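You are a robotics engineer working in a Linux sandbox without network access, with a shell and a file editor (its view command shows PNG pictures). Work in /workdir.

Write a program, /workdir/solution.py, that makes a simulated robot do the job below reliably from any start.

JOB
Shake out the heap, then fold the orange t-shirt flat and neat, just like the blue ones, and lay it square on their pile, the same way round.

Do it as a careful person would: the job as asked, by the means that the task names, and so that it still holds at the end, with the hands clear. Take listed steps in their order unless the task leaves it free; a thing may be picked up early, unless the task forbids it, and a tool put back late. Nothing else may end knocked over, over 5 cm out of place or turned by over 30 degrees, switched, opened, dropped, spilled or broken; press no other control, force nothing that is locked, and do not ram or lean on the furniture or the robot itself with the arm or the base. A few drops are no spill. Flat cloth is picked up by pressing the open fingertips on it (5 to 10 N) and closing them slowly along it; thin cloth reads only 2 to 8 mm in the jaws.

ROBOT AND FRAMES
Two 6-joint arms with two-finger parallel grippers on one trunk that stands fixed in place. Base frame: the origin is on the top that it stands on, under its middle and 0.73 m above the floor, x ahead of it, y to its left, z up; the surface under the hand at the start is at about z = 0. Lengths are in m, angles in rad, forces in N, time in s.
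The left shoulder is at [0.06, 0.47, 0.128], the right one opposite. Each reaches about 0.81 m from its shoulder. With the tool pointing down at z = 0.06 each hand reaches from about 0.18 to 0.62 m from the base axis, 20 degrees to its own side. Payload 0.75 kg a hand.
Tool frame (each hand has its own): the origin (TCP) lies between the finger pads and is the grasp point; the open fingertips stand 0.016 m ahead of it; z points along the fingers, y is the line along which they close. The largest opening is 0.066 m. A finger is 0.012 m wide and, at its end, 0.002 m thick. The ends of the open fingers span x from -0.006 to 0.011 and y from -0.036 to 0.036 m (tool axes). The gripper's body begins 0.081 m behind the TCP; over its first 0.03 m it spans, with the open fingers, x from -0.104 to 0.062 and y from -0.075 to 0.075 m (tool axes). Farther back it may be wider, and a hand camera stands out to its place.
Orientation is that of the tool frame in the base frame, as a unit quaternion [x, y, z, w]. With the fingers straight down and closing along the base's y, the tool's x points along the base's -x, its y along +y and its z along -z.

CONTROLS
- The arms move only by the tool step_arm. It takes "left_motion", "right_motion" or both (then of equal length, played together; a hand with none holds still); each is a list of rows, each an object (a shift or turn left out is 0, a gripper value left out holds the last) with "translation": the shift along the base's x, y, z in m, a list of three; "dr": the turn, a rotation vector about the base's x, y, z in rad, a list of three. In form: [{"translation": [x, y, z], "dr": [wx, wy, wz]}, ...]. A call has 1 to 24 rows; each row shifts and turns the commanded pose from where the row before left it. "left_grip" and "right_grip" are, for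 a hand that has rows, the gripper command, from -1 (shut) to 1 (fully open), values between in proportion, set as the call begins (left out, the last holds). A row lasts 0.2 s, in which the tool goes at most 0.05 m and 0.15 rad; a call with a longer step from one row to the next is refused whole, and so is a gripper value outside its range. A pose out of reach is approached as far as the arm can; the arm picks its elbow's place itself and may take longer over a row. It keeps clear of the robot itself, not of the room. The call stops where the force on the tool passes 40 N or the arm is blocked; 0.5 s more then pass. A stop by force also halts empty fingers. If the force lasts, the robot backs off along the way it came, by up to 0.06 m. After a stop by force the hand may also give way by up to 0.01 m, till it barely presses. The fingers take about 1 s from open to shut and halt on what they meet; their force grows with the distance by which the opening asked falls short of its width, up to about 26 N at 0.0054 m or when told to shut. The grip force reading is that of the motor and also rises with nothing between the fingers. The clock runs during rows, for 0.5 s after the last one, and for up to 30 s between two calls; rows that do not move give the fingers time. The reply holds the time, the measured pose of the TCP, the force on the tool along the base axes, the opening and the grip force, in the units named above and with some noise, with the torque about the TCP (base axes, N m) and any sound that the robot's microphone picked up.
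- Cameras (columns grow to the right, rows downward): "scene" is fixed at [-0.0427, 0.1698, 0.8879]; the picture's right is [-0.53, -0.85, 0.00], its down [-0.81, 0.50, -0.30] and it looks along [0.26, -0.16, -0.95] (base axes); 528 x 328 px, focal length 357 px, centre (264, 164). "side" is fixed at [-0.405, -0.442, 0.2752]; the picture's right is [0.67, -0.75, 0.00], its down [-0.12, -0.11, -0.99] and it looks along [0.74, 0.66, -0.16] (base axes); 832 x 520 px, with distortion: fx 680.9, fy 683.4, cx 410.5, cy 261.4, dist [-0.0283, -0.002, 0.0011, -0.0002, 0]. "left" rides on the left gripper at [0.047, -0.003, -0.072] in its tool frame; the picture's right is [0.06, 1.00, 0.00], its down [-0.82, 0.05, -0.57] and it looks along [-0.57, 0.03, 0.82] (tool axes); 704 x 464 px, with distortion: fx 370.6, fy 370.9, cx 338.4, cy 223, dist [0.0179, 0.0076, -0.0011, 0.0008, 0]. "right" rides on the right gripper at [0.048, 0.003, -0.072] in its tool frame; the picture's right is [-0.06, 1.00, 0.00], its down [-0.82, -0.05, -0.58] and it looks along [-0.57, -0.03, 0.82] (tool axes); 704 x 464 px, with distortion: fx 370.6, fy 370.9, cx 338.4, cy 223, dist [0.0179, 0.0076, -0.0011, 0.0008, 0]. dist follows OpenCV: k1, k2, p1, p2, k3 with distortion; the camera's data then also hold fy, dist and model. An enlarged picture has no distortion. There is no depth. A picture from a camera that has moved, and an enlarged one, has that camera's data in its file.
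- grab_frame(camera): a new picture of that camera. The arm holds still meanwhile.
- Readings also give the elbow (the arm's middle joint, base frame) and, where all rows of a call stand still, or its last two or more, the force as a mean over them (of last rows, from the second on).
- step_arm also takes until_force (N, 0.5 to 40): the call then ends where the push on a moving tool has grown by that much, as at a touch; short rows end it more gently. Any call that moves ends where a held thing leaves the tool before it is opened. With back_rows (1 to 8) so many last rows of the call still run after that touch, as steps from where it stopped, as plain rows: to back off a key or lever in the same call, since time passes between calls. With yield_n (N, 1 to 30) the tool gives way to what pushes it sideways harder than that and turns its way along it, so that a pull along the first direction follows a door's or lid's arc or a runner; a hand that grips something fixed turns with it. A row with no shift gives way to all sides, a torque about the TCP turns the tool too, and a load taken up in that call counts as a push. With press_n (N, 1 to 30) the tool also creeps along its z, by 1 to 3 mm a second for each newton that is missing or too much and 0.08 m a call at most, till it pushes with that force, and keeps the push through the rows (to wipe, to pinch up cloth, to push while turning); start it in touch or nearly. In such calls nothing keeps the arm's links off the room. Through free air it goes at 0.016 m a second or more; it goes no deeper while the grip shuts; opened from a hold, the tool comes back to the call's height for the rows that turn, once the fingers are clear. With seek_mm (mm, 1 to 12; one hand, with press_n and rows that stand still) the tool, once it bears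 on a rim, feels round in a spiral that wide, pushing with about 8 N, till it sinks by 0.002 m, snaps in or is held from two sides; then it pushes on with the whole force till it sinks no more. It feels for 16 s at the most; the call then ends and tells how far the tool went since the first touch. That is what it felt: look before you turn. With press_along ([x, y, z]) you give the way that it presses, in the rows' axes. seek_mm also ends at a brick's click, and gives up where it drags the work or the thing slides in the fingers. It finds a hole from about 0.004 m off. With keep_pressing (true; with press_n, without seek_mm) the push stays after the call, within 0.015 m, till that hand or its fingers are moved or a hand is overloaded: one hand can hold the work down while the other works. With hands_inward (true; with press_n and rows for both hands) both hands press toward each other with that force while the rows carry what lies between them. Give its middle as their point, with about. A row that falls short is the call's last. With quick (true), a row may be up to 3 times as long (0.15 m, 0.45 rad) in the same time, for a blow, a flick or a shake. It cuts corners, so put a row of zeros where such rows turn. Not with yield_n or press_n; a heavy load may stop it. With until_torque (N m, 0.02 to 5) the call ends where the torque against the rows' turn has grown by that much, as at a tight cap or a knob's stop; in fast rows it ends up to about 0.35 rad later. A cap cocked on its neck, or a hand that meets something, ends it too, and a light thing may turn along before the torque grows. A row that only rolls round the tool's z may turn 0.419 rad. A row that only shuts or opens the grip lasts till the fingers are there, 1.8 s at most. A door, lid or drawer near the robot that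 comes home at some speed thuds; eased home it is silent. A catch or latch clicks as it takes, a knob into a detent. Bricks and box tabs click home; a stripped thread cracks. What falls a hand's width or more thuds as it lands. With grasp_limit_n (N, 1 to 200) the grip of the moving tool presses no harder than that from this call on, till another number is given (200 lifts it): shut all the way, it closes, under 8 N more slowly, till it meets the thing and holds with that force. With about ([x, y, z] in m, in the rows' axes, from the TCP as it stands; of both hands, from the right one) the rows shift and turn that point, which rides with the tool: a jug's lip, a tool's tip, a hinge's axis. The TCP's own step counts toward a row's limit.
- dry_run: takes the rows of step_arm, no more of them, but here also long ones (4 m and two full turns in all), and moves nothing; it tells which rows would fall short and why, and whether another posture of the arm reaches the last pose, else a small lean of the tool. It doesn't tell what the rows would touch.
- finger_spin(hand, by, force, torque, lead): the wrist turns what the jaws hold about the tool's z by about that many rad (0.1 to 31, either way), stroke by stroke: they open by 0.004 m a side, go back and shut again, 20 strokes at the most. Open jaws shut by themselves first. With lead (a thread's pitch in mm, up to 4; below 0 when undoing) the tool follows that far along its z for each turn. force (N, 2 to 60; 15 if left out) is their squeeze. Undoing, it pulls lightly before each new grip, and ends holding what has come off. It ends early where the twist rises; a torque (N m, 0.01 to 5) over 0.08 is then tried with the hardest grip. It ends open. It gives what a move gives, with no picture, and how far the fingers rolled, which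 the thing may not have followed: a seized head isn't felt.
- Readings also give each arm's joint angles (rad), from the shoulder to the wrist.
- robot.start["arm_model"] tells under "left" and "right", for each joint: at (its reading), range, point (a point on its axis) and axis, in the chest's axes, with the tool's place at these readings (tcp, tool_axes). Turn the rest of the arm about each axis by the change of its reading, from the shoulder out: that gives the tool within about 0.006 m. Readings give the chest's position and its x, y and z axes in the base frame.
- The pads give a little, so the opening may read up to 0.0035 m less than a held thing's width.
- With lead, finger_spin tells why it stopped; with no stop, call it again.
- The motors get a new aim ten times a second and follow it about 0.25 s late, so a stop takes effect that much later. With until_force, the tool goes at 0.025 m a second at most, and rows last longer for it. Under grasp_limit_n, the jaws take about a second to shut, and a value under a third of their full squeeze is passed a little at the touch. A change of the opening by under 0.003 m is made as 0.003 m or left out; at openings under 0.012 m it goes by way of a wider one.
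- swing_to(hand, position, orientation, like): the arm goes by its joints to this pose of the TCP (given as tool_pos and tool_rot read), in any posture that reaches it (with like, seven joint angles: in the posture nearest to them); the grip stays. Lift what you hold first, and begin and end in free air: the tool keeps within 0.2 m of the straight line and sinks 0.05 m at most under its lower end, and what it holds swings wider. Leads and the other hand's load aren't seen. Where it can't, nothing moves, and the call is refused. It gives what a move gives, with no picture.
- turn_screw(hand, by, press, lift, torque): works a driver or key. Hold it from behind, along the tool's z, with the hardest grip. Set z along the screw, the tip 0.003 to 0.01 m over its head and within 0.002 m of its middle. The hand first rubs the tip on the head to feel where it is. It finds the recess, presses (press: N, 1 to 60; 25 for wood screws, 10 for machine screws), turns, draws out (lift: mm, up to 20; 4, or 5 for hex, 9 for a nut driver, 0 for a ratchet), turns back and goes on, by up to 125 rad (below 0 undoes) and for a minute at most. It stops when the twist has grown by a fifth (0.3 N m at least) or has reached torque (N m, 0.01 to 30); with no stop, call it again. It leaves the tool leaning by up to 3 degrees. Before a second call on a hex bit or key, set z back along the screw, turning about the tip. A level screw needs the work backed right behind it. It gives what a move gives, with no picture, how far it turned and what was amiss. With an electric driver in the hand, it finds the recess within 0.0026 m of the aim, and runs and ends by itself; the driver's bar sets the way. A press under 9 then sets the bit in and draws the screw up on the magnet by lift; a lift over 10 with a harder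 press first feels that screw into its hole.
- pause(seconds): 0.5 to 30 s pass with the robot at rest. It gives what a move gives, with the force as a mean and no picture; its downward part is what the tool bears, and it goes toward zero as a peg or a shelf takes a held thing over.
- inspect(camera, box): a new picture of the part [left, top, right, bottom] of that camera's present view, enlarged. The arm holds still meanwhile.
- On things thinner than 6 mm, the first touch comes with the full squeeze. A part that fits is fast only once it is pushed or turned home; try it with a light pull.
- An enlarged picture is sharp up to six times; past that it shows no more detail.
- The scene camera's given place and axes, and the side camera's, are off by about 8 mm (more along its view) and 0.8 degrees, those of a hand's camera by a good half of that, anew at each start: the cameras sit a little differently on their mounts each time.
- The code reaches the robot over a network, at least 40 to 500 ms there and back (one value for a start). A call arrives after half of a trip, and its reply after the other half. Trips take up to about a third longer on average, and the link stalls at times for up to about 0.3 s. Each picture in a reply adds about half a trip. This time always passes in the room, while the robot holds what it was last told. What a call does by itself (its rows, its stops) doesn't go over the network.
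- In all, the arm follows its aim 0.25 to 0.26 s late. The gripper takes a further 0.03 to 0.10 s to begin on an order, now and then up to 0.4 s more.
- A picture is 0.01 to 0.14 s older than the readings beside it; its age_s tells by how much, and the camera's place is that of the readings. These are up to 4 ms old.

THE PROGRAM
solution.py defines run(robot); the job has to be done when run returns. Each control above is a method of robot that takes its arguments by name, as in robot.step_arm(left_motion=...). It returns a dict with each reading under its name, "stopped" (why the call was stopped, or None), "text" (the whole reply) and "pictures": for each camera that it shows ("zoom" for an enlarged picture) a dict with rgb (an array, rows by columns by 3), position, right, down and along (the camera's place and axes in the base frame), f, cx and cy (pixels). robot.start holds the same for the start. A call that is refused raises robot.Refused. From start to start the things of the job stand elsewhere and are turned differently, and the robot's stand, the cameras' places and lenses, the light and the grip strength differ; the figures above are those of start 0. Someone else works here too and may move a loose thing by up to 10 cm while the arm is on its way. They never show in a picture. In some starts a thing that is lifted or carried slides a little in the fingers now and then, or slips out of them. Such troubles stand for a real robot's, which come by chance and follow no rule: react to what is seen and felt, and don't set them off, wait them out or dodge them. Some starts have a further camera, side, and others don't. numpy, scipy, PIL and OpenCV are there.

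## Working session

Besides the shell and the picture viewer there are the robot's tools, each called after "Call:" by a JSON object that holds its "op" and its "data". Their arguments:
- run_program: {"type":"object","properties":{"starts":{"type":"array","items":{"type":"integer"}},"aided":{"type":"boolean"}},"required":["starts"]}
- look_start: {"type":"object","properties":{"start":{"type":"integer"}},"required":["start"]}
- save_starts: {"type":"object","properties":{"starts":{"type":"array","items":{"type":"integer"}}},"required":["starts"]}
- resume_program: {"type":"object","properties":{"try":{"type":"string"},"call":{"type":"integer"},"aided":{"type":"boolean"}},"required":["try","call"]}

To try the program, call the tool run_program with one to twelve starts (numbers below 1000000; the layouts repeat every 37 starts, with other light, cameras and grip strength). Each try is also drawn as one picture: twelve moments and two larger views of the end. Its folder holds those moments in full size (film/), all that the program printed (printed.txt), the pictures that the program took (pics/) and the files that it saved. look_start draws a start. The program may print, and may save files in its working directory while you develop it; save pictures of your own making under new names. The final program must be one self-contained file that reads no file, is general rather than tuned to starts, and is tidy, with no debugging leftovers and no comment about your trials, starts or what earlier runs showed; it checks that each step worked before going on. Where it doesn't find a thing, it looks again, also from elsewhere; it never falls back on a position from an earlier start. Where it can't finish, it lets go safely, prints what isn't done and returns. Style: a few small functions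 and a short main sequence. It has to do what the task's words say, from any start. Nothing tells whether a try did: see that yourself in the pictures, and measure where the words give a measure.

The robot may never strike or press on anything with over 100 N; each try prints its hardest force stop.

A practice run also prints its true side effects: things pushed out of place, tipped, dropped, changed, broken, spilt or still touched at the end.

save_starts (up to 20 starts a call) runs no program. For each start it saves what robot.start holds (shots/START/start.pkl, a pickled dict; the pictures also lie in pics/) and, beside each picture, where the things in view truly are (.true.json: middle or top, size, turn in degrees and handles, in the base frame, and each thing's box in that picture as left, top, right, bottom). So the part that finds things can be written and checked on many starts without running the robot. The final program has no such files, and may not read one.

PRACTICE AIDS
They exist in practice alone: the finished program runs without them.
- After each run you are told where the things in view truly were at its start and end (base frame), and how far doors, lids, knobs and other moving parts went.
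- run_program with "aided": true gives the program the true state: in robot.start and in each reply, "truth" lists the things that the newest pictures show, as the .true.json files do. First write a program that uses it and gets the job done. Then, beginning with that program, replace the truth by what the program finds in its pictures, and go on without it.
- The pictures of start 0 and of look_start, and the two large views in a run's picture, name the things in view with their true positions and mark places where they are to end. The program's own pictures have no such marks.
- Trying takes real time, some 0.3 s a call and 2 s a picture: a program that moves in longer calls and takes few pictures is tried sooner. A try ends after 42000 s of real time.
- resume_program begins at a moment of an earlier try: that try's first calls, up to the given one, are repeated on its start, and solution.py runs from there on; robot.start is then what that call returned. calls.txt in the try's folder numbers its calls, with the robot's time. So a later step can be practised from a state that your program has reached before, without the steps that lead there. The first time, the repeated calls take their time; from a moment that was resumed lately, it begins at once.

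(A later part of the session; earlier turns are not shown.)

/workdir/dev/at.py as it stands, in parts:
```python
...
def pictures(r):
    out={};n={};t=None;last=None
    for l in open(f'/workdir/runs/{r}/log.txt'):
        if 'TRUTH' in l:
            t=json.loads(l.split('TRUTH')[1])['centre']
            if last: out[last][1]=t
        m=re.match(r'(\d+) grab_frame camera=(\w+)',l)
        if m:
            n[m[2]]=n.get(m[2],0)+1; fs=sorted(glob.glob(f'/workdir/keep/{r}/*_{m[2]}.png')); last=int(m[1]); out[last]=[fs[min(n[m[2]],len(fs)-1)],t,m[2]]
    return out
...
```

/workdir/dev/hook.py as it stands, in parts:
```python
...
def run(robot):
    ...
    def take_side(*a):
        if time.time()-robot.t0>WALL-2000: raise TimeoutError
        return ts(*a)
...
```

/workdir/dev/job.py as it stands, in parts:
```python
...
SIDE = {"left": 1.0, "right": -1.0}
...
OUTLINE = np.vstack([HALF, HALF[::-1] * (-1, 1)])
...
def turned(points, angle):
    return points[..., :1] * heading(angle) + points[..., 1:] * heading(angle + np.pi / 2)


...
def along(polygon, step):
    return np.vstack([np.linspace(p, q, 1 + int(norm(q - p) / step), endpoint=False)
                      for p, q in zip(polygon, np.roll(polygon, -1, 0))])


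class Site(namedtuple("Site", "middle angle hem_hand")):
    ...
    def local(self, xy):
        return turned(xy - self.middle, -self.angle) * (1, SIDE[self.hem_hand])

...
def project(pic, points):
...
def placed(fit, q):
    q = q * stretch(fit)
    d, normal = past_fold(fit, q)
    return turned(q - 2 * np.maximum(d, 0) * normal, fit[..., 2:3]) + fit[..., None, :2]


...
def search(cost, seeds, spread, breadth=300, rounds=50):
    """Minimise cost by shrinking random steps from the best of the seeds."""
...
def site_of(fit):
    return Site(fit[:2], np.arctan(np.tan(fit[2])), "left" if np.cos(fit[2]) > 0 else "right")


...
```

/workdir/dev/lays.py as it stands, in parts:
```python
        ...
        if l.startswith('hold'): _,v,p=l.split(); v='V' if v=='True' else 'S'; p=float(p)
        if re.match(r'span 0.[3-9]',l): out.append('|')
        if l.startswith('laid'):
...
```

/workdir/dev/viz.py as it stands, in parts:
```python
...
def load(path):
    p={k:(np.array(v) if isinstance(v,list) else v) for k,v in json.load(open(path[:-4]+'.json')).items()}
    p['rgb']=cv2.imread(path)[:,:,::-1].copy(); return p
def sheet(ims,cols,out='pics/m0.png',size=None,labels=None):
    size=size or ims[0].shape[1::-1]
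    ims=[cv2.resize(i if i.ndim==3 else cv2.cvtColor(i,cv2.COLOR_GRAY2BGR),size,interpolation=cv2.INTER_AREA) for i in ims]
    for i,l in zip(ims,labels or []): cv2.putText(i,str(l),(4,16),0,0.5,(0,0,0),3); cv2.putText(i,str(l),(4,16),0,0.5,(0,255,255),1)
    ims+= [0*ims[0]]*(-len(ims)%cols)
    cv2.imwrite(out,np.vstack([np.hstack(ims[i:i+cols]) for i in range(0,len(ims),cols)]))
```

View /workdir/pics/m0.png

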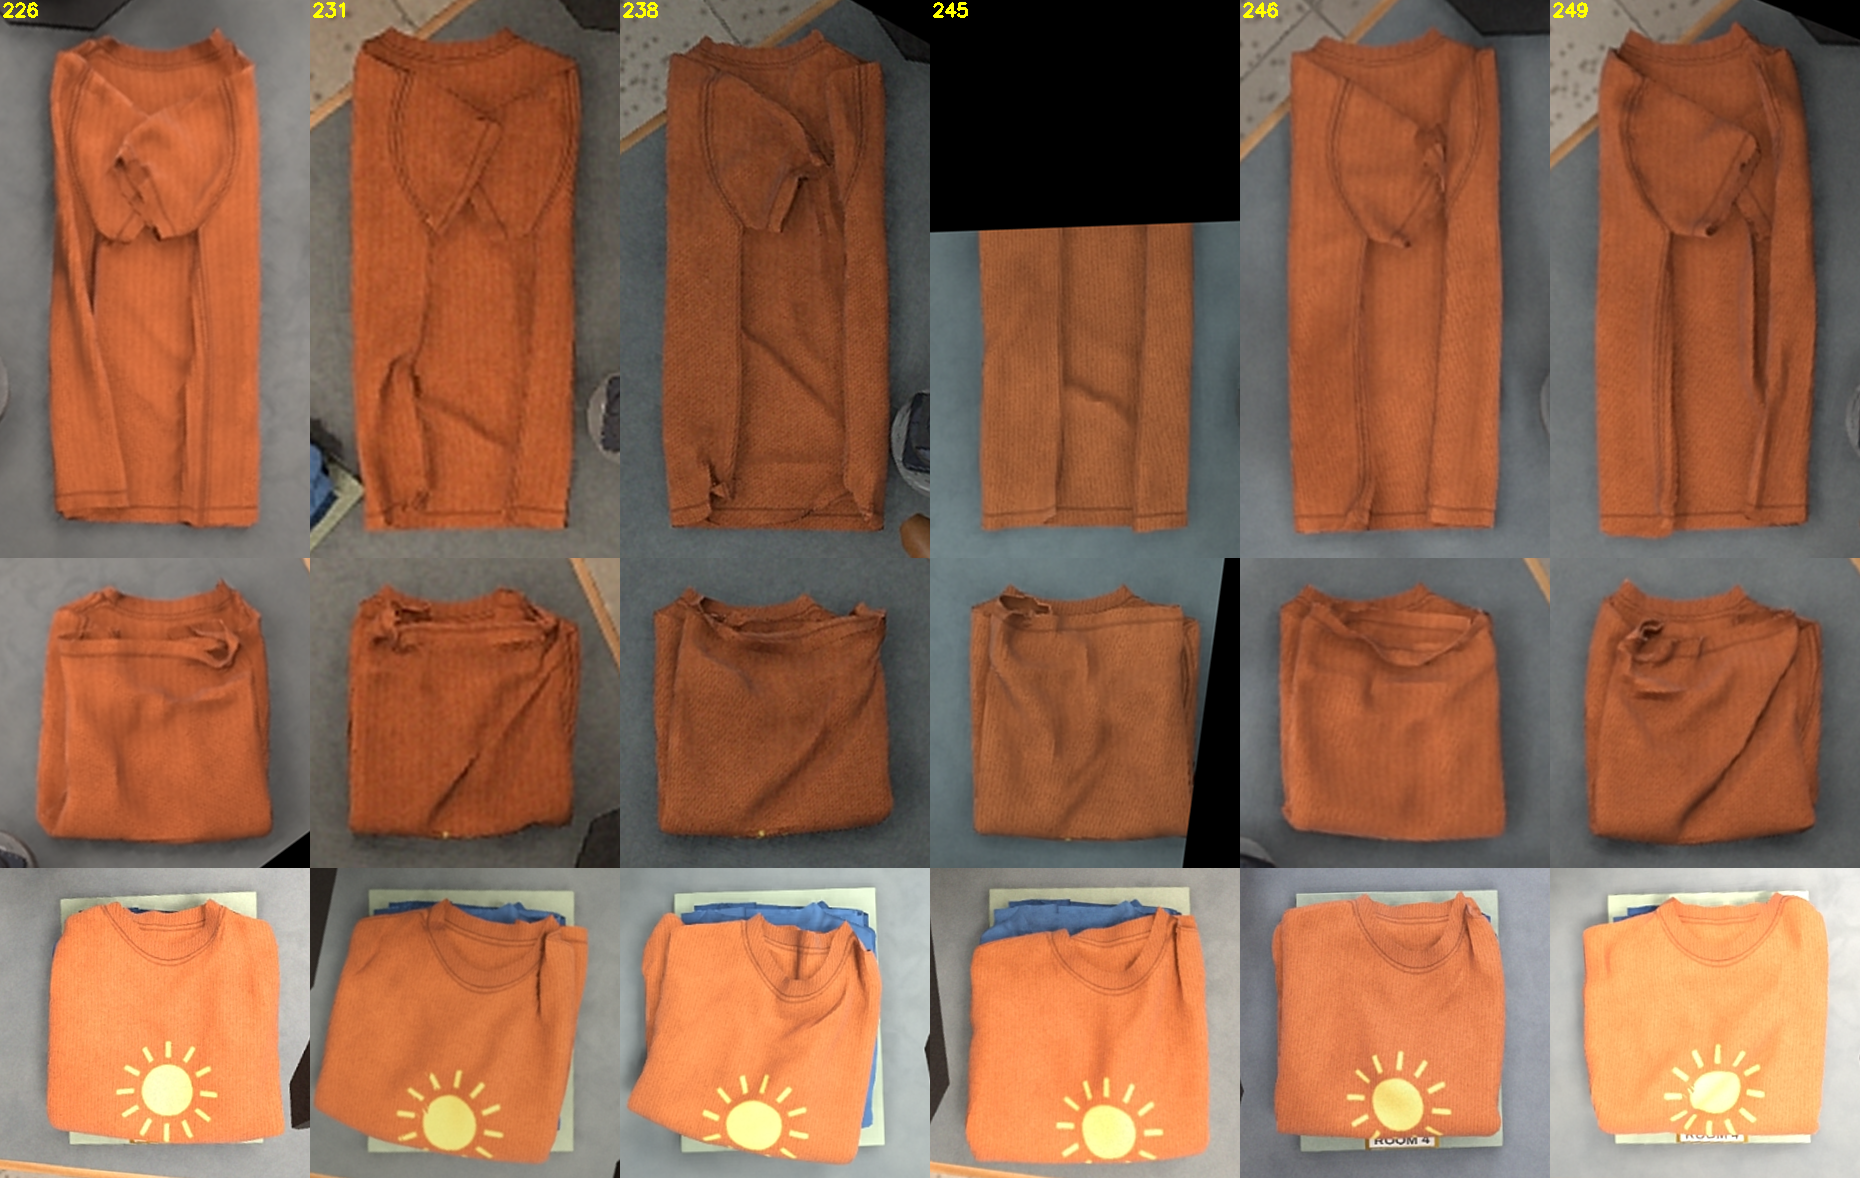

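```bash
cd /workdir; cat > dev/farv.py <<'E'
"""farv.py GLOB: the shirt after the first fold, in its fit's frame (near side always left), with the outline"""
import sys,re,glob,json; sys.path.insert(0,'/workdir/dev')
import viz
from at import pictures
from job import *
ims=[];L=[]; k=800
for r in sorted(sum([glob.glob('/workdir/runs/'+g) for g in sys.argv[1].split(',')],[])):
    name=r.split('/')[-1]; P=pictures(name)
    for l in open(r+'/log.txt'):
        m=re.match(r'(\d+) grab_frame camera=scene',l)
        if m: n=int(m[1])
        if l.startswith('fit') and 'far' in l:
            f=np.array((json.loads(re.search(r'\[.*?\]',l)[0])+[0])[:6]); s=site_of(f); pic=viz.load(P[n][0])
            a,b=np.meshgrid(np.arange(-.16,.31,1/k),np.arange(-.28,.28,1/k)); xy=s.middle+turned(np.dstack([a,b*SIDE[s.hem_hand]]),s.angle)
            uv=project(pic,np.dstack([xy,np.full(a.shape,0.005)])).astype('f4')-0.5
            o=cv2.remap(pic['rgb'][:,:,::-1].copy(),uv[...,0],uv[...,1],cv2.INTER_CUBIC); o=np.clip(o*(200/np.percentile(o[...,2],80)),0,255).astype('u1')
            for q in list(s.local(placed(f,along(OUTLINE,0.012))))+[(0,y) for y in np.arange(-.26,.26,.02)]: cv2.circle(o,(int((q[0]+.16)*k),int((q[1]+.28)*k)),1,(0,255,0),-1)
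            ims.append(o); L.append('%s#%d %s %.3f'%(name[9:],n,s.hem_hand[0],f[4]))
viz.sheet(ims,5,'/workdir/pics/m0.png',labels=L)
E
timeout 200 python3 dev/farv.py '048*,047*200'
```

```text
(no output)
```

View /workdir/pics/m0.png

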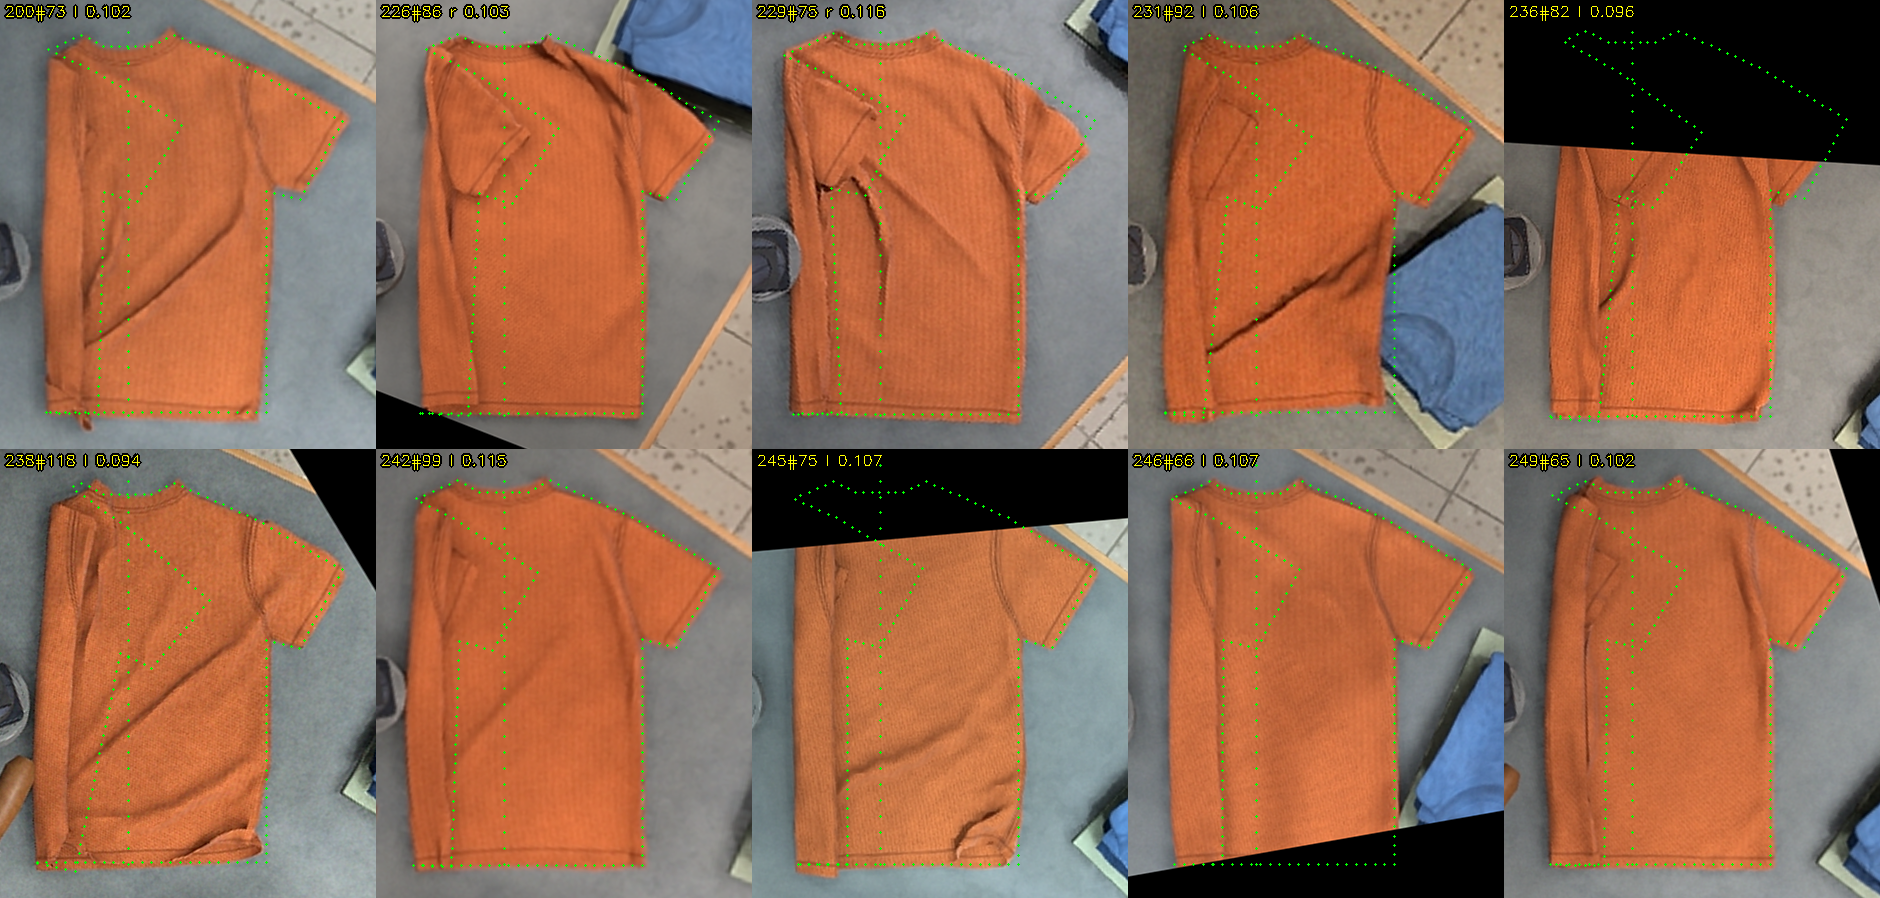

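```bash
cd /workdir; cat > dev/seq.py <<'E'
"""seq.py RUN from-marker to-marker cam : call numbers of pictures between two log markers"""
import sys,re
for r in sys.argv[4:]:
    on=False; out=[]
    for l in open('/workdir/runs/%s/log.txt'%r.replace('_','_start')):
        m=re.match(r'(\d+) grab_frame camera=(\w+)',l)
        if m and m[2] in sys.argv[3]:
            last=m[1]
            if on: out.append(m[1])
        if l.startswith(sys.argv[1]): on=True; out=[last] if 'scene' in sys.argv[3] else []
        if on and l.startswith(sys.argv[2]): break
    print(r+':'+','.join(out),end=' ')
E
A=$(python3 dev/seq.py packet short scene 048_231 048_238 048_245 048_246 048_249); echo $A; timeout 200 python3 dev/at.py 6 310 0.17 $A
```

```text
048_231:140,144,149,151,154,160 048_238:164,170,175,177,180,186 048_245:139,146,151,153,156,162 048_246:117,120,125,127,130,136 048_249:113,118,123,125,128,134
```

View /workdir/pics/m0.png

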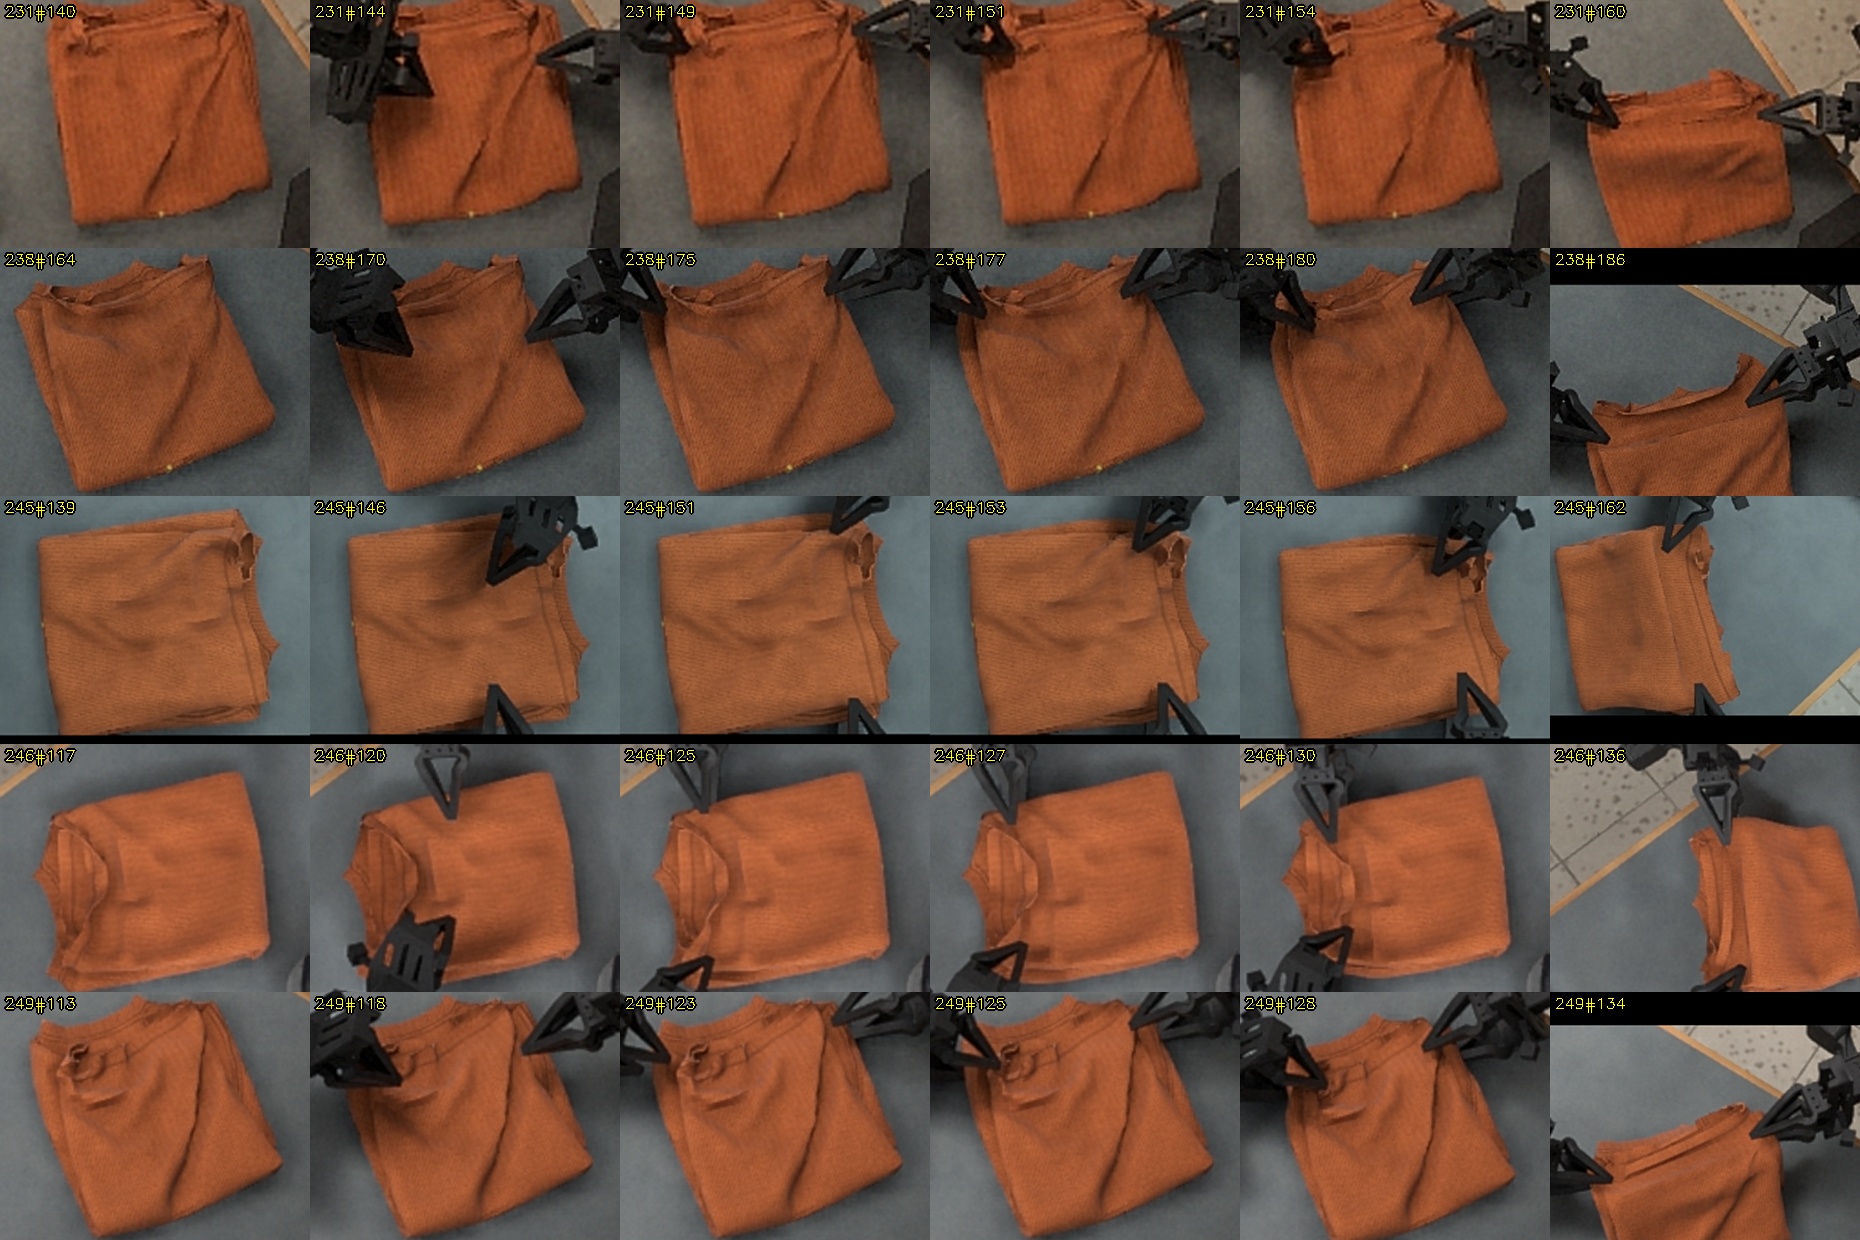

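```bash
cd /workdir; timeout 250 python3 dev/fits.py '048_start222,048_start224,048_start229,048_start253' 235 8
```

```text
(no output)
```

View /workdir/pics/m0.png

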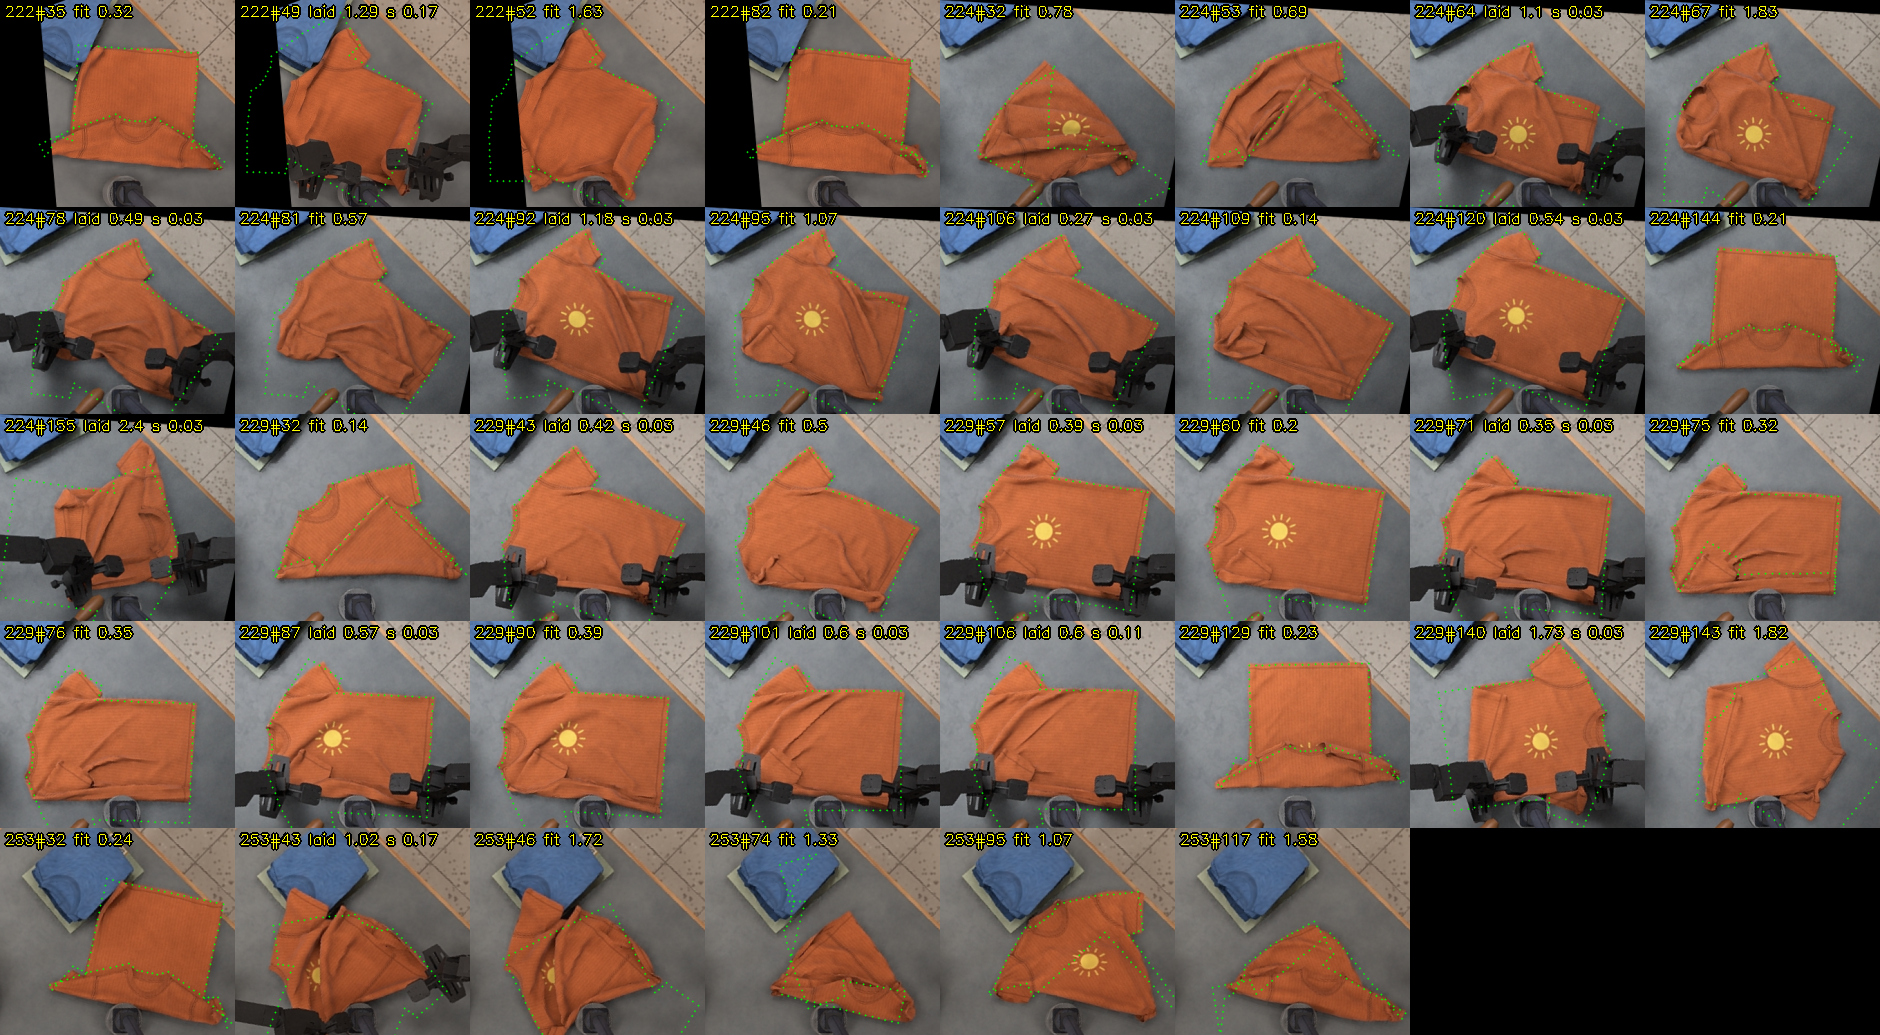

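```bash
cd /workdir; cat > dev/first.py <<'E'
"""first.py GLOB: what each shake left and what came of it"""
import sys,glob,re,json,numpy as np
R=[]
for d in sorted(sum((glob.glob('/workdir/runs/'+p) for p in sys.argv[1].split(',')),[])):
    n=int(d.split('start')[1])%37; shift=2 if n in(9,31) else 1 if n in(0,1,4,12,17,19,24,25,30) else 0; cur=None
    for l in open(d+'/log.txt'):
        if re.match(r'\d+ ',l): k=l.split()[0]
        if re.match(r'span 0.[3-9]',l): cur=dict(name=d[-12:].replace('start','').strip('/s'),shift=shift,span=l.split()[1],seq=[]); R.append(cur)
        if cur is None: continue
        if l.startswith('fit') and 'fit' not in cur:
            f=json.loads(re.search(r'\[.*?\]',l)[0]); cur.update(fit=f,cost=l.split(']')[1].split()[0],k=k)
        if l.startswith('hold'): cur['seq'].append(('V' if 'True' in l else 'S')+l.split()[2][2:4])
        if l.startswith('laid'):
            a=l[l.index(']')+1:].split(); f=json.loads(re.search(r'\[.*?\]',l)[0]); cur['seq'][-1]=('L' if np.cos(f[2])>0 else 'R')+cur['seq'][-1]+':%.1f'%float(a[4])+'p'*(a[8]=='True')
        if l.startswith('fit') and 'far' in l: cur['seq'].append('far')
        if l.startswith('strip'): cur['seq'].append('STRIP'); cur=None
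        elif l.startswith('SETBACK'): cur['seq'].append('SB'); cur=None
        elif 'TimeoutError' in l: cur['seq'].append('..'); cur=None
def kind(r):
    if 'fit' not in r: return 'none'
    f=r['fit']; a=f[3]%(2*np.pi)
    if float(r['cost'])>1.25: return 'mess'
    if abs(a-4.712)<0.3: return 'sleeves'
    if abs(a-1.571)<0.3: return 'hems'
    return 'diag' if f[4]<0.14 else 'side'
for r in sorted(R,key=lambda r:(kind(r),r.get('cost','9'))): print(kind(r),r['name']+'#'+r.get('k',''),r['shift'],r['span'],r.get('cost',''),' '.join(r['seq']))
E
python3 dev/first.py '045*,046*,047*,048*'
```

```text
diag 047_207#175 0 0.52 0.1 LS39:0.3 far STRIP
diag 046_155#40 0 0.517 0.11 RS37:0.5 far STRIP
diag 047_197#136 1 0.52 0.12 LS39:0.6 far STRIP
diag 045_138#285 0 0.507 0.13 S38 ..
diag 048_242#68 0 0.488 0.13 LS39:0.2p LS39:0.2 far STRIP
diag 048_229#32 0 0.488 0.14 RS36:0.8 RS38:0.8p RS39:0.7 far RS38:1.1p RS38:1.2 RS38:1.2
diag 047_200#51 0 0.52 0.15 LS37:0.7 LS37:0.6 far STRIP
diag 045_147#70 0 0.509 0.19 S39 S39 V33 SB
diag 047_190#177 0 0.52 0.19 RS37:1.6p RS39:1.0 RS39:1.0 ..
diag 046_165#163 1 0.52 0.23 LS39:1.2p LS37:0.5 far STRIP
diag 045_128#128 1 0.486 0.25 LV34:1.2 S38 LV33:1.4 S39 LV35:1.2 S38
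diag 046_169#40 0 0.479 0.27 RS34:4.7
diag 045_128#222 1 0.502 0.28 S39 ..
diag 046_161#31 0 0.494 0.28 RS35:1.4 RS39:0.8p RS39:0.4 far STRIP
diag 045_121#176 0 0.504 0.3 LV35:1.9 S37 LV34:0.9 LV34:0.8 S37 LV34:1.3 S37
diag 048_238#89 0 0.503 0.3 LS38:1.2p LS37:0.6 far STRIP
diag 045_113#163 0 0.47 0.32 S38 S39 SB
diag 047_197#31 1 0.504 0.38 RS36:1.7 RS36:1.2p RS35:2.2 RS39:1.7
diag 048_246#32 1 0.493 0.38 LS38:0.3p LS38:0.1 far STRIP
diag 047_203#52 0 0.506 0.42 LS39:0.6 far STRIP
diag 045_138#219 0 0.488 0.43 S38
diag 046_178#31 1 0.442 0.45 LS30:2.9p
diag 047_207#52 0 0.489 0.46 RS36:2.1p RS38:1.7 RS39:1.6p RS38:1.2 RS38:1.4 RS37:1.6p
diag 045_113#64 0 0.48 0.48 S38 LV35:2.6 S35 LV35:1.6 LV35:1.0 S37 LV36:1.1
diag 047_194#99 2 0.487 0.48 LS39:3.0 LS35:1.3p LS39:0.7 far STRIP
diag 048_249#32 0 0.447 0.5 LS37:0.9p LS39:0.2 far STRIP
diag 046_150#72 0 0.436 0.51 RS39:0.6 far STRIP
diag 046_178#64 1 0.494 0.57 LS38:1.0p LS38:0.3 far STRIP
diag 047_210#31 1 0.462 0.59 LS38:0.9 S38 SB
diag 047_216#86 2 0.411 0.59 LS38:1.2p LS39:0.9 LS39:1.5 LS40:0.8p LS39:1.3 LS39:0.7 far far STRIP
diag 045_124#39 0 0.464 0.6 S34
diag 045_144#208 0 0.507 0.61 S40 S39 RV35:0.5 far STRIP
diag 045_147#132 0 0.45 0.62 S35 RV34:0.3 far STRIP
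diag 046_164#31 0 0.475 0.63 RS38:1.0 RS38:1.3 RS39:0.8p RS39:1.3 RS39:1.0 RS38:1.0p RS38:2.0 RS38:1.0 RS38:1.6p
diag 045_145#78 0 0.5 0.64 S37 S34 LV35:0.4 far STRIP
diag 046_165#31 1 0.458 0.67 RS38:2.2p RS34:1.9 RS36:1.4p RV33:2.0 RS34:2.3p RV32:2.7
diag 048_242#32 0 0.413 0.67 RS28:4.5p
diag 047_194#31 2 0.458 0.68 LS35:1.8
diag 048_224#53 0 0.479 0.69 RS36:2.2p RS34:1.0 RS39:2.4p RS36:0.5 RS39:1.1p
diag 048_236#189 0 0.496 0.73 LS38:1.1 LS38:1.0 LS40:0.3p ..
diag 048_245#41 0 0.454 0.74 LS36:0.4p LS38:0.2 far STRIP
diag 048_231#54 2 0.451 0.76 LS38:0.4p LS40:0.8 LS40:0.7 far STRIP
diag 045_128#30 1 0.428 0.78 S38 LV35:2.4 LV35:2.2 S38 LV35:1.3 S38 LV35:2.1
diag 048_224#32 0 0.419 0.78 
diag 046_182#65 0 0.495 0.86 LS37:2.5p LS34:1.7 LS38:0.9p LS39:0.6 far STRIP
diag 045_144#30 0 0.483 0.9 RV37:1.1 S38 RV34:0.4 far STRIP
diag 047_194#65 2 0.48 0.93 LS37:5.0
diag 045_145#33 0 0.41 1.01 S37 S32
diag 047_191#31 0 0.418 1.01 RS32:2.5p
diag 047_216#65 2 0.428 1.01 
diag 048_236#50 0 0.41 1.04 LS36:1.8p LS38:0.6 far STRIP
diag 045_142#98 2 0.405 1.07 S36 S31 LV37:0.9 S31 LV35:0.5 far STRIP
diag 048_253#95 2 0.455 1.07 
diag 045_113#213 0 0.334 1.08 
diag 046_158#51 0 0.454 1.09 LV32:1.0 LS39:0.8p LS39:0.3 far STRIP
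diag 045_127#30 0 0.387 1.13 S31 S38 RV34:1.8 S36 RV34:2.2 S32
diag 048_238#32 0 0.372 1.2 RS30:1.6p
diag 047_190#31 0 0.405 1.23 LS30:1.2p LS38:1.9 LS38:1.6 LS37:1.0p LS39:0.7 far STRIP
diag 047_219#31 0 0.411 1.24 LS38:2.6p LS37:0.7 far SB
hems 048_238#67 0 0.447 0.99 
mess 047_200#31 0 0.431 1.3 
mess 047_203#31 0 0.408 1.31 
mess 048_253#74 2 0.383 1.33 
mess 048_231#32 2 0.438 1.34 
mess 047_207#31 0 0.394 1.42 
mess 048_253#117 2 0.453 1.58 
none 045_113# 0 0.479  ..
none 045_121# 0 0.52  ..
none 046_150# 0 0.414  SB
none 046_158# 0 0.422  
none 046_164# 0 0.47  ..
none 047_220# 0 0.505  ..
none 048_222# 1 0.466  ..
none 048_229# 0 0.52  ..
none 048_242# 0 0.401  ..
none 048_253# 2 0.448  ..
side 046_153#31 0 0.391 0.18 LS38:0.5 far STRIP
sleeves 045_124#192 0 0.456 0.14 LV31:0.3 far STRIP
sleeves 047_216#31 2 0.402 0.16 RV36:2.2
sleeves 047_207#141 0 0.511 0.18 LS25:2.3
sleeves 045_142#64 2 0.507 0.21 RV35:3.4
sleeves 048_222#85 1 0.517 0.21 V33 SB
sleeves 048_224#144 0 0.462 0.21 LS26:4.8 ..
sleeves 047_210#112 1 0.464 0.23 LV32:1.4p LS38:0.6 far STRIP
sleeves 048_229#129 0 0.496 0.23 LS27:3.5p
sleeves 047_197#103 1 0.518 0.24 RV31:3.1
sleeves 047_220#31 0 0.457 0.24 RS31:2.9
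sleeves 048_253#32 2 0.471 0.24 LV37:2.0p
sleeves 045_147#30 0 0.51 0.25 LV31:3.1
sleeves 047_191#65 0 0.499 0.25 LS27:3.1 LS37:0.8p LS38:0.2 far STRIP
sleeves 045_142#30 2 0.429 0.26 LV39:2.4
sleeves 046_157#31 2 0.462 0.26 S27 SB
sleeves 047_220#99 0 0.487 0.26 LV32:2.0 LS34:2.4p LV29:1.0 LS37:0.7p LS39:0.2 far
sleeves 045_136#36 1 0.46 0.27 RV32:0.8 S38 RV36:0.3 far STRIP
sleeves 045_138#252 0 0.485 0.28 LV33:3.3
sleeves 046_165#129 1 0.501 0.28 LV34:1.9p
sleeves 046_169#138 0 0.498 0.28 LS29:1.0p LS38:0.8 far STRIP
sleeves 045_127#124 0 0.496 0.3 RV32:2.8 S30 RV32:1.2 S30 S30 S33
sleeves 048_222#38 1 0.477 0.32 RV26:2.6
sleeves 045_124#74 0 0.412 0.33 RV34:1.6 S38 RV34:1.2 S39 RV34:1.2 S39
sleeves 046_157#97 2 0.481 0.34 RV37:2.2
sleeves 047_188#31 0 0.465 0.35 RS27:3.1 RS38:1.5p RS38:1.4 RS38:1.3 RS39:1.2p RS40:2.0 RS40:1.2
sleeves 045_113#30 0 0.485 0.38 LV31:3.6p
sleeves 048_226#32 1 0.451 0.4 RV30:1.6 RS39:0.2p RS41:0.3 far STRIP
sleeves 047_220#65 0 0.495 0.41 RS26:4.2p
sleeves 045_138#30 0 0.476 0.43 RV34:1.0 RV34:0.7 S39 RV35:1.4 RV35:0.3 far STRIP
sleeves 045_125#39 0 0.486 0.46 RV32:1.8p RV33:1.7 RV33:0.3 far STRIP
sleeves 046_164#141 0 0.49 0.49 RV28:4.3
sleeves 045_121#39 0 0.489 0.53 RV35:0.3 far STRIP
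sleeves 046_148#34 1 0.475 0.57 RS27:3.8 RV31:2.3p RV33:0.5 far STRIP
sleeves 047_188#124 0 0.479 0.57 LV32:1.5 LV32:0.8 far LS39:0.9p LS40:0.7 far STRIP
sleeves 046_157#131 2 0.447 0.67 SB
sleeves 045_127#224 0 0.457 0.71 V30 SB
sleeves 046_182#31 0 0.401 0.75 RV34:3.5p
sleeves 047_210#79 1 0.501 1.11 LS31:3.2
sleeves 046_157#76 2 0.443 1.13 
sleeves 046_169#86 0 0.443 1.21 RS37:0.8
```

```bash
cd /workdir; dev/lg2 048_236 82 154 | grep -v "TRUTH" | cut -c1-190 | grep -v "^[0-9]* [lr]=.* Q [LR]\[[^]]*\] F[^ ]* q=[^ ]* n=0 g=0.06[0-9]*$"; grep "grab_frame camera=right" runs/048_start236/log.txt | cut -d' ' -f1 | tr '\n' ' '
```

```text
turn right [-0.095 -0.011  0.029]
fit [0.152,-0.016,0.092,3.187,0.096,0.022] 0.29 area 0.136 flaw 0.58 far 0.13
86 l=10 r=10 l=0.09 r=0.09 Q L[0.293,0.208,0.098] F[1.1,-1.4,3.5] q=-0.4 n=0 g=0.0346 R[0.426,-0.114,0.094] F[1.7,1.2,3.9] q=-1.2 n=0 g=0.0357
sight left [0.284 0.216] [ 0.01  -0.014] 0.002
sight right [ 0.404 -0.114] [0.008 0.022] 0.048
89 l=1 r=1 L[0.294,0.203,0.057] F[1.7,-0.7,3.8] q=-0.4 n=0 g=0.0346 R[0.410,-0.095,0.053] F[0.9,2.1,3.9] q=-1.1 n=0 g=0.0357
90 l=7 r=7 press_n=6 L[0.294,0.202,0.017] F[-0.2,1.9,14.4] q=-0.4 n=1 g=0.0348 R[0.411,-0.093,0.018] F[1.7,0.9,10.9] q=-1.1 n=2 g=0.0361
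91 l=5 r=5 l=-1.0 r=-1.0 press_n=6 L[0.291,0.200,0.018] F[-3.3,2.2,7.5] q=-0.4 n=33 g=0.0029 R[0.408,-0.093,0.018] F[-0.3,-0.4,9.0] q=-1.1 n=32 g=0.0023
92 l=10 r=10 L[0.195,0.191,0.035] F[2.3,-1.2,2.9] q=0.6 n=33 g=0.0029 R[0.148,-0.119,0.038] F[0.1,1.4,4.9] q=0.4 n=33 g=0.0023
crease 1 0.105 [0.023 0.109] {'left': np.float64(0.008),'right': np.float64(0.002)}
94 l=3 r=3 L[0.182,0.191,0.035] F[1.5,-1.6,4.5] q=0.6 n=33 g=0.0029 R[0.145,-0.119,0.038] F[-0.2,1.0,5.3] q=0.4 n=33 g=0.0023
crease 1 0.105 [-0.001  0.107] {'left': np.float64(0.002),'right': np.float64(0.003)}
96 l=11 r=11 l=0.06 r=0.06 Q L[0.296,0.406,0.198] F[-6.4,1.4,-4.1] q=-0.0 n=0 g=0.0348 R[0.293,-0.398,0.198] F[-6.4,-3.0,-4.6] q=-0.0 n=0 g=0.0354
98 r=1 R[0.170,-0.125,0.064] F[-0.8,0.7,4.3] q=-0.0 n=0 g=0.066
99 r=7 press_n=6 R[0.170,-0.124,0.022] F[0.6,0.5,12.8] q=-0.0 n=0 g=0.0659
100 r=8 press_n=6 R[0.213,-0.262,0.021] F[4.5,10.2,9.8] q=-0.4 n=0 g=0.0659
turn right [-0.12  -0.015  0.045]
strip [ 0.203 -0.148] 0.13 [0.212 0.502] fill 0.84
106 r=9 l=9 r=0.36 l=0.36 Q L[0.288,0.088,0.087] F[1.5,-1.6,3.9] q=0.9 n=0 g=0.0449 R[0.097,0.083,0.088] F[0.5,-18.9,-2.4] q=1.4 n=0 g=0.045
sight right [0.099 0.064] [0. 0.] 0.016
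sight left [0.252 0.09 ] [ 0.01  -0.014] 0.009
109 r=1 l=1 L[0.269,0.08,0.051] F[1.6,-1.4,2.8] q=0.9 n=0 g=0.0449 R[0.096,0.065,0.053] F[-0.2,1.3,2.7] q=1.4 n=0 g=0.045
110 r=7 l=7 press_n=6 L[0.268,0.078,0.017] F[3.8,-2.9,11.0] q=0.8 n=0 g=0.0449 R[0.096,0.065,0.022] F[-0.1,-1.1,9.9] q=1.4 n=0 g=0.0447
111 r=5 l=5 r=-1.0 l=-1.0 press_n=6 L[0.268,0.078,0.016] F[-2.0,3.5,8.6] q=0.8 n=6 g=0.0062 R[0.096,0.064,0.021] F[-0.5,-4.2,7.9] q=1.4 n=6 g=0.0046
112 r=7 l=7 L[0.242,0.258,0.070] F[6.9,-6.5,-1.9] q=0.5 n=6 g=0.006 R[0.072,0.225,0.063] F[1.4,-18.2,0.9] q=1.6 n=33 g=0.0023
113 r=2 l=2 L[0.242,0.259,0.071] F[-1.0,-0.3,-6.9] q=0.5 n=6 g=0.006 R[0.072,0.233,0.071] F[1.6,-23.1,-0.9] q=1.6 n=33 g=0.0023
way [-0.011 -0.304] 0.072
115 r=13 l=13 L[0.275,-0.069,0.038] F[2.2,-3.4,4.8] q=1.2 n=6 g=0.0061 R[0.123,-0.088,0.039] F[0.7,0.3,4.5] q=0.7 n=32 g=0.0023
116 r=2 l=2 L[0.273,-0.070,0.034] F[-8.7,17.8,0.4] q=1.2 n=6 g=0.0061 R[0.125,-0.09,0.033] F[-0.1,-1.2,4.9] q=0.6 n=33 g=0.0023
117 l=11 r=11 l=0.06 r=0.06 Q L[0.298,0.400,0.196] F[7.6,-1.7,1.8] q=0.0 n=0 g=0.0351 R[0.286,-0.421,0.195] F[-6.7,-0.8,-6.0] q=-0.0 n=0 g=0.0354
blue [0.575 0.237] [0.199 0.228]
blue [0.575 0.237] [0.199 0.226]
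collar [np.float32(0.69),np.float32(1.83),np.float32(0.54),np.float32(0.61)]
sight left [0.722 0.212] [-0.01   0.001] 0.003
sight left [0.722 0.212] [-0.013  0.001] 0.005
sight left [0.59  0.373] [-0.015 -0.003] 0.015
pile [0.562 0.235] 41.7 seen [0.575 0.237] 0.71
turn right [-0.147 -0.018  0.043]
134 r=1 R[0.199,-0.092,0.059] F[0.5,0.2,4.9] q=0.8 n=0 g=0.066
135 r=7 press_n=6 R[0.200,-0.090,0.024] F[0.0,-1.2,11.2] q=0.8 n=0 g=0.0657
136 r=12 press_n=6 R[0.240,-0.041,0.023] F[-6.2,-8.6,9.0] q=-0.9 n=0 g=0.066
turn right [-0.13  -0.013  0.057]
143 r=1 R[0.211,-0.062,0.057] F[0.8,1.0,4.9] q=0.2 n=0 g=0.066
144 r=7 press_n=6 R[0.212,-0.060,0.024] F[0.0,-1.1,11.2] q=0.2 n=0 g=0.066
145 r=3 press_n=6 R[0.24,-0.043,0.025] F[-6.7,-10.3,7.6] q=-0.3 n=0 g=0.066
turn right [-0.114 -0.021  0.048]
turn right [-0.118 -0.018  0.041]
packet [ 0.236 -0.038] 1.7 [0.243 0.276] fill 0.87
SETBACK the shirt is not folded to the size of the others
4 8 12 16 27 30 49 53 66 70 84 88 104 107 131 140 149 153 158 162 166 169 188 192 210 214 
```

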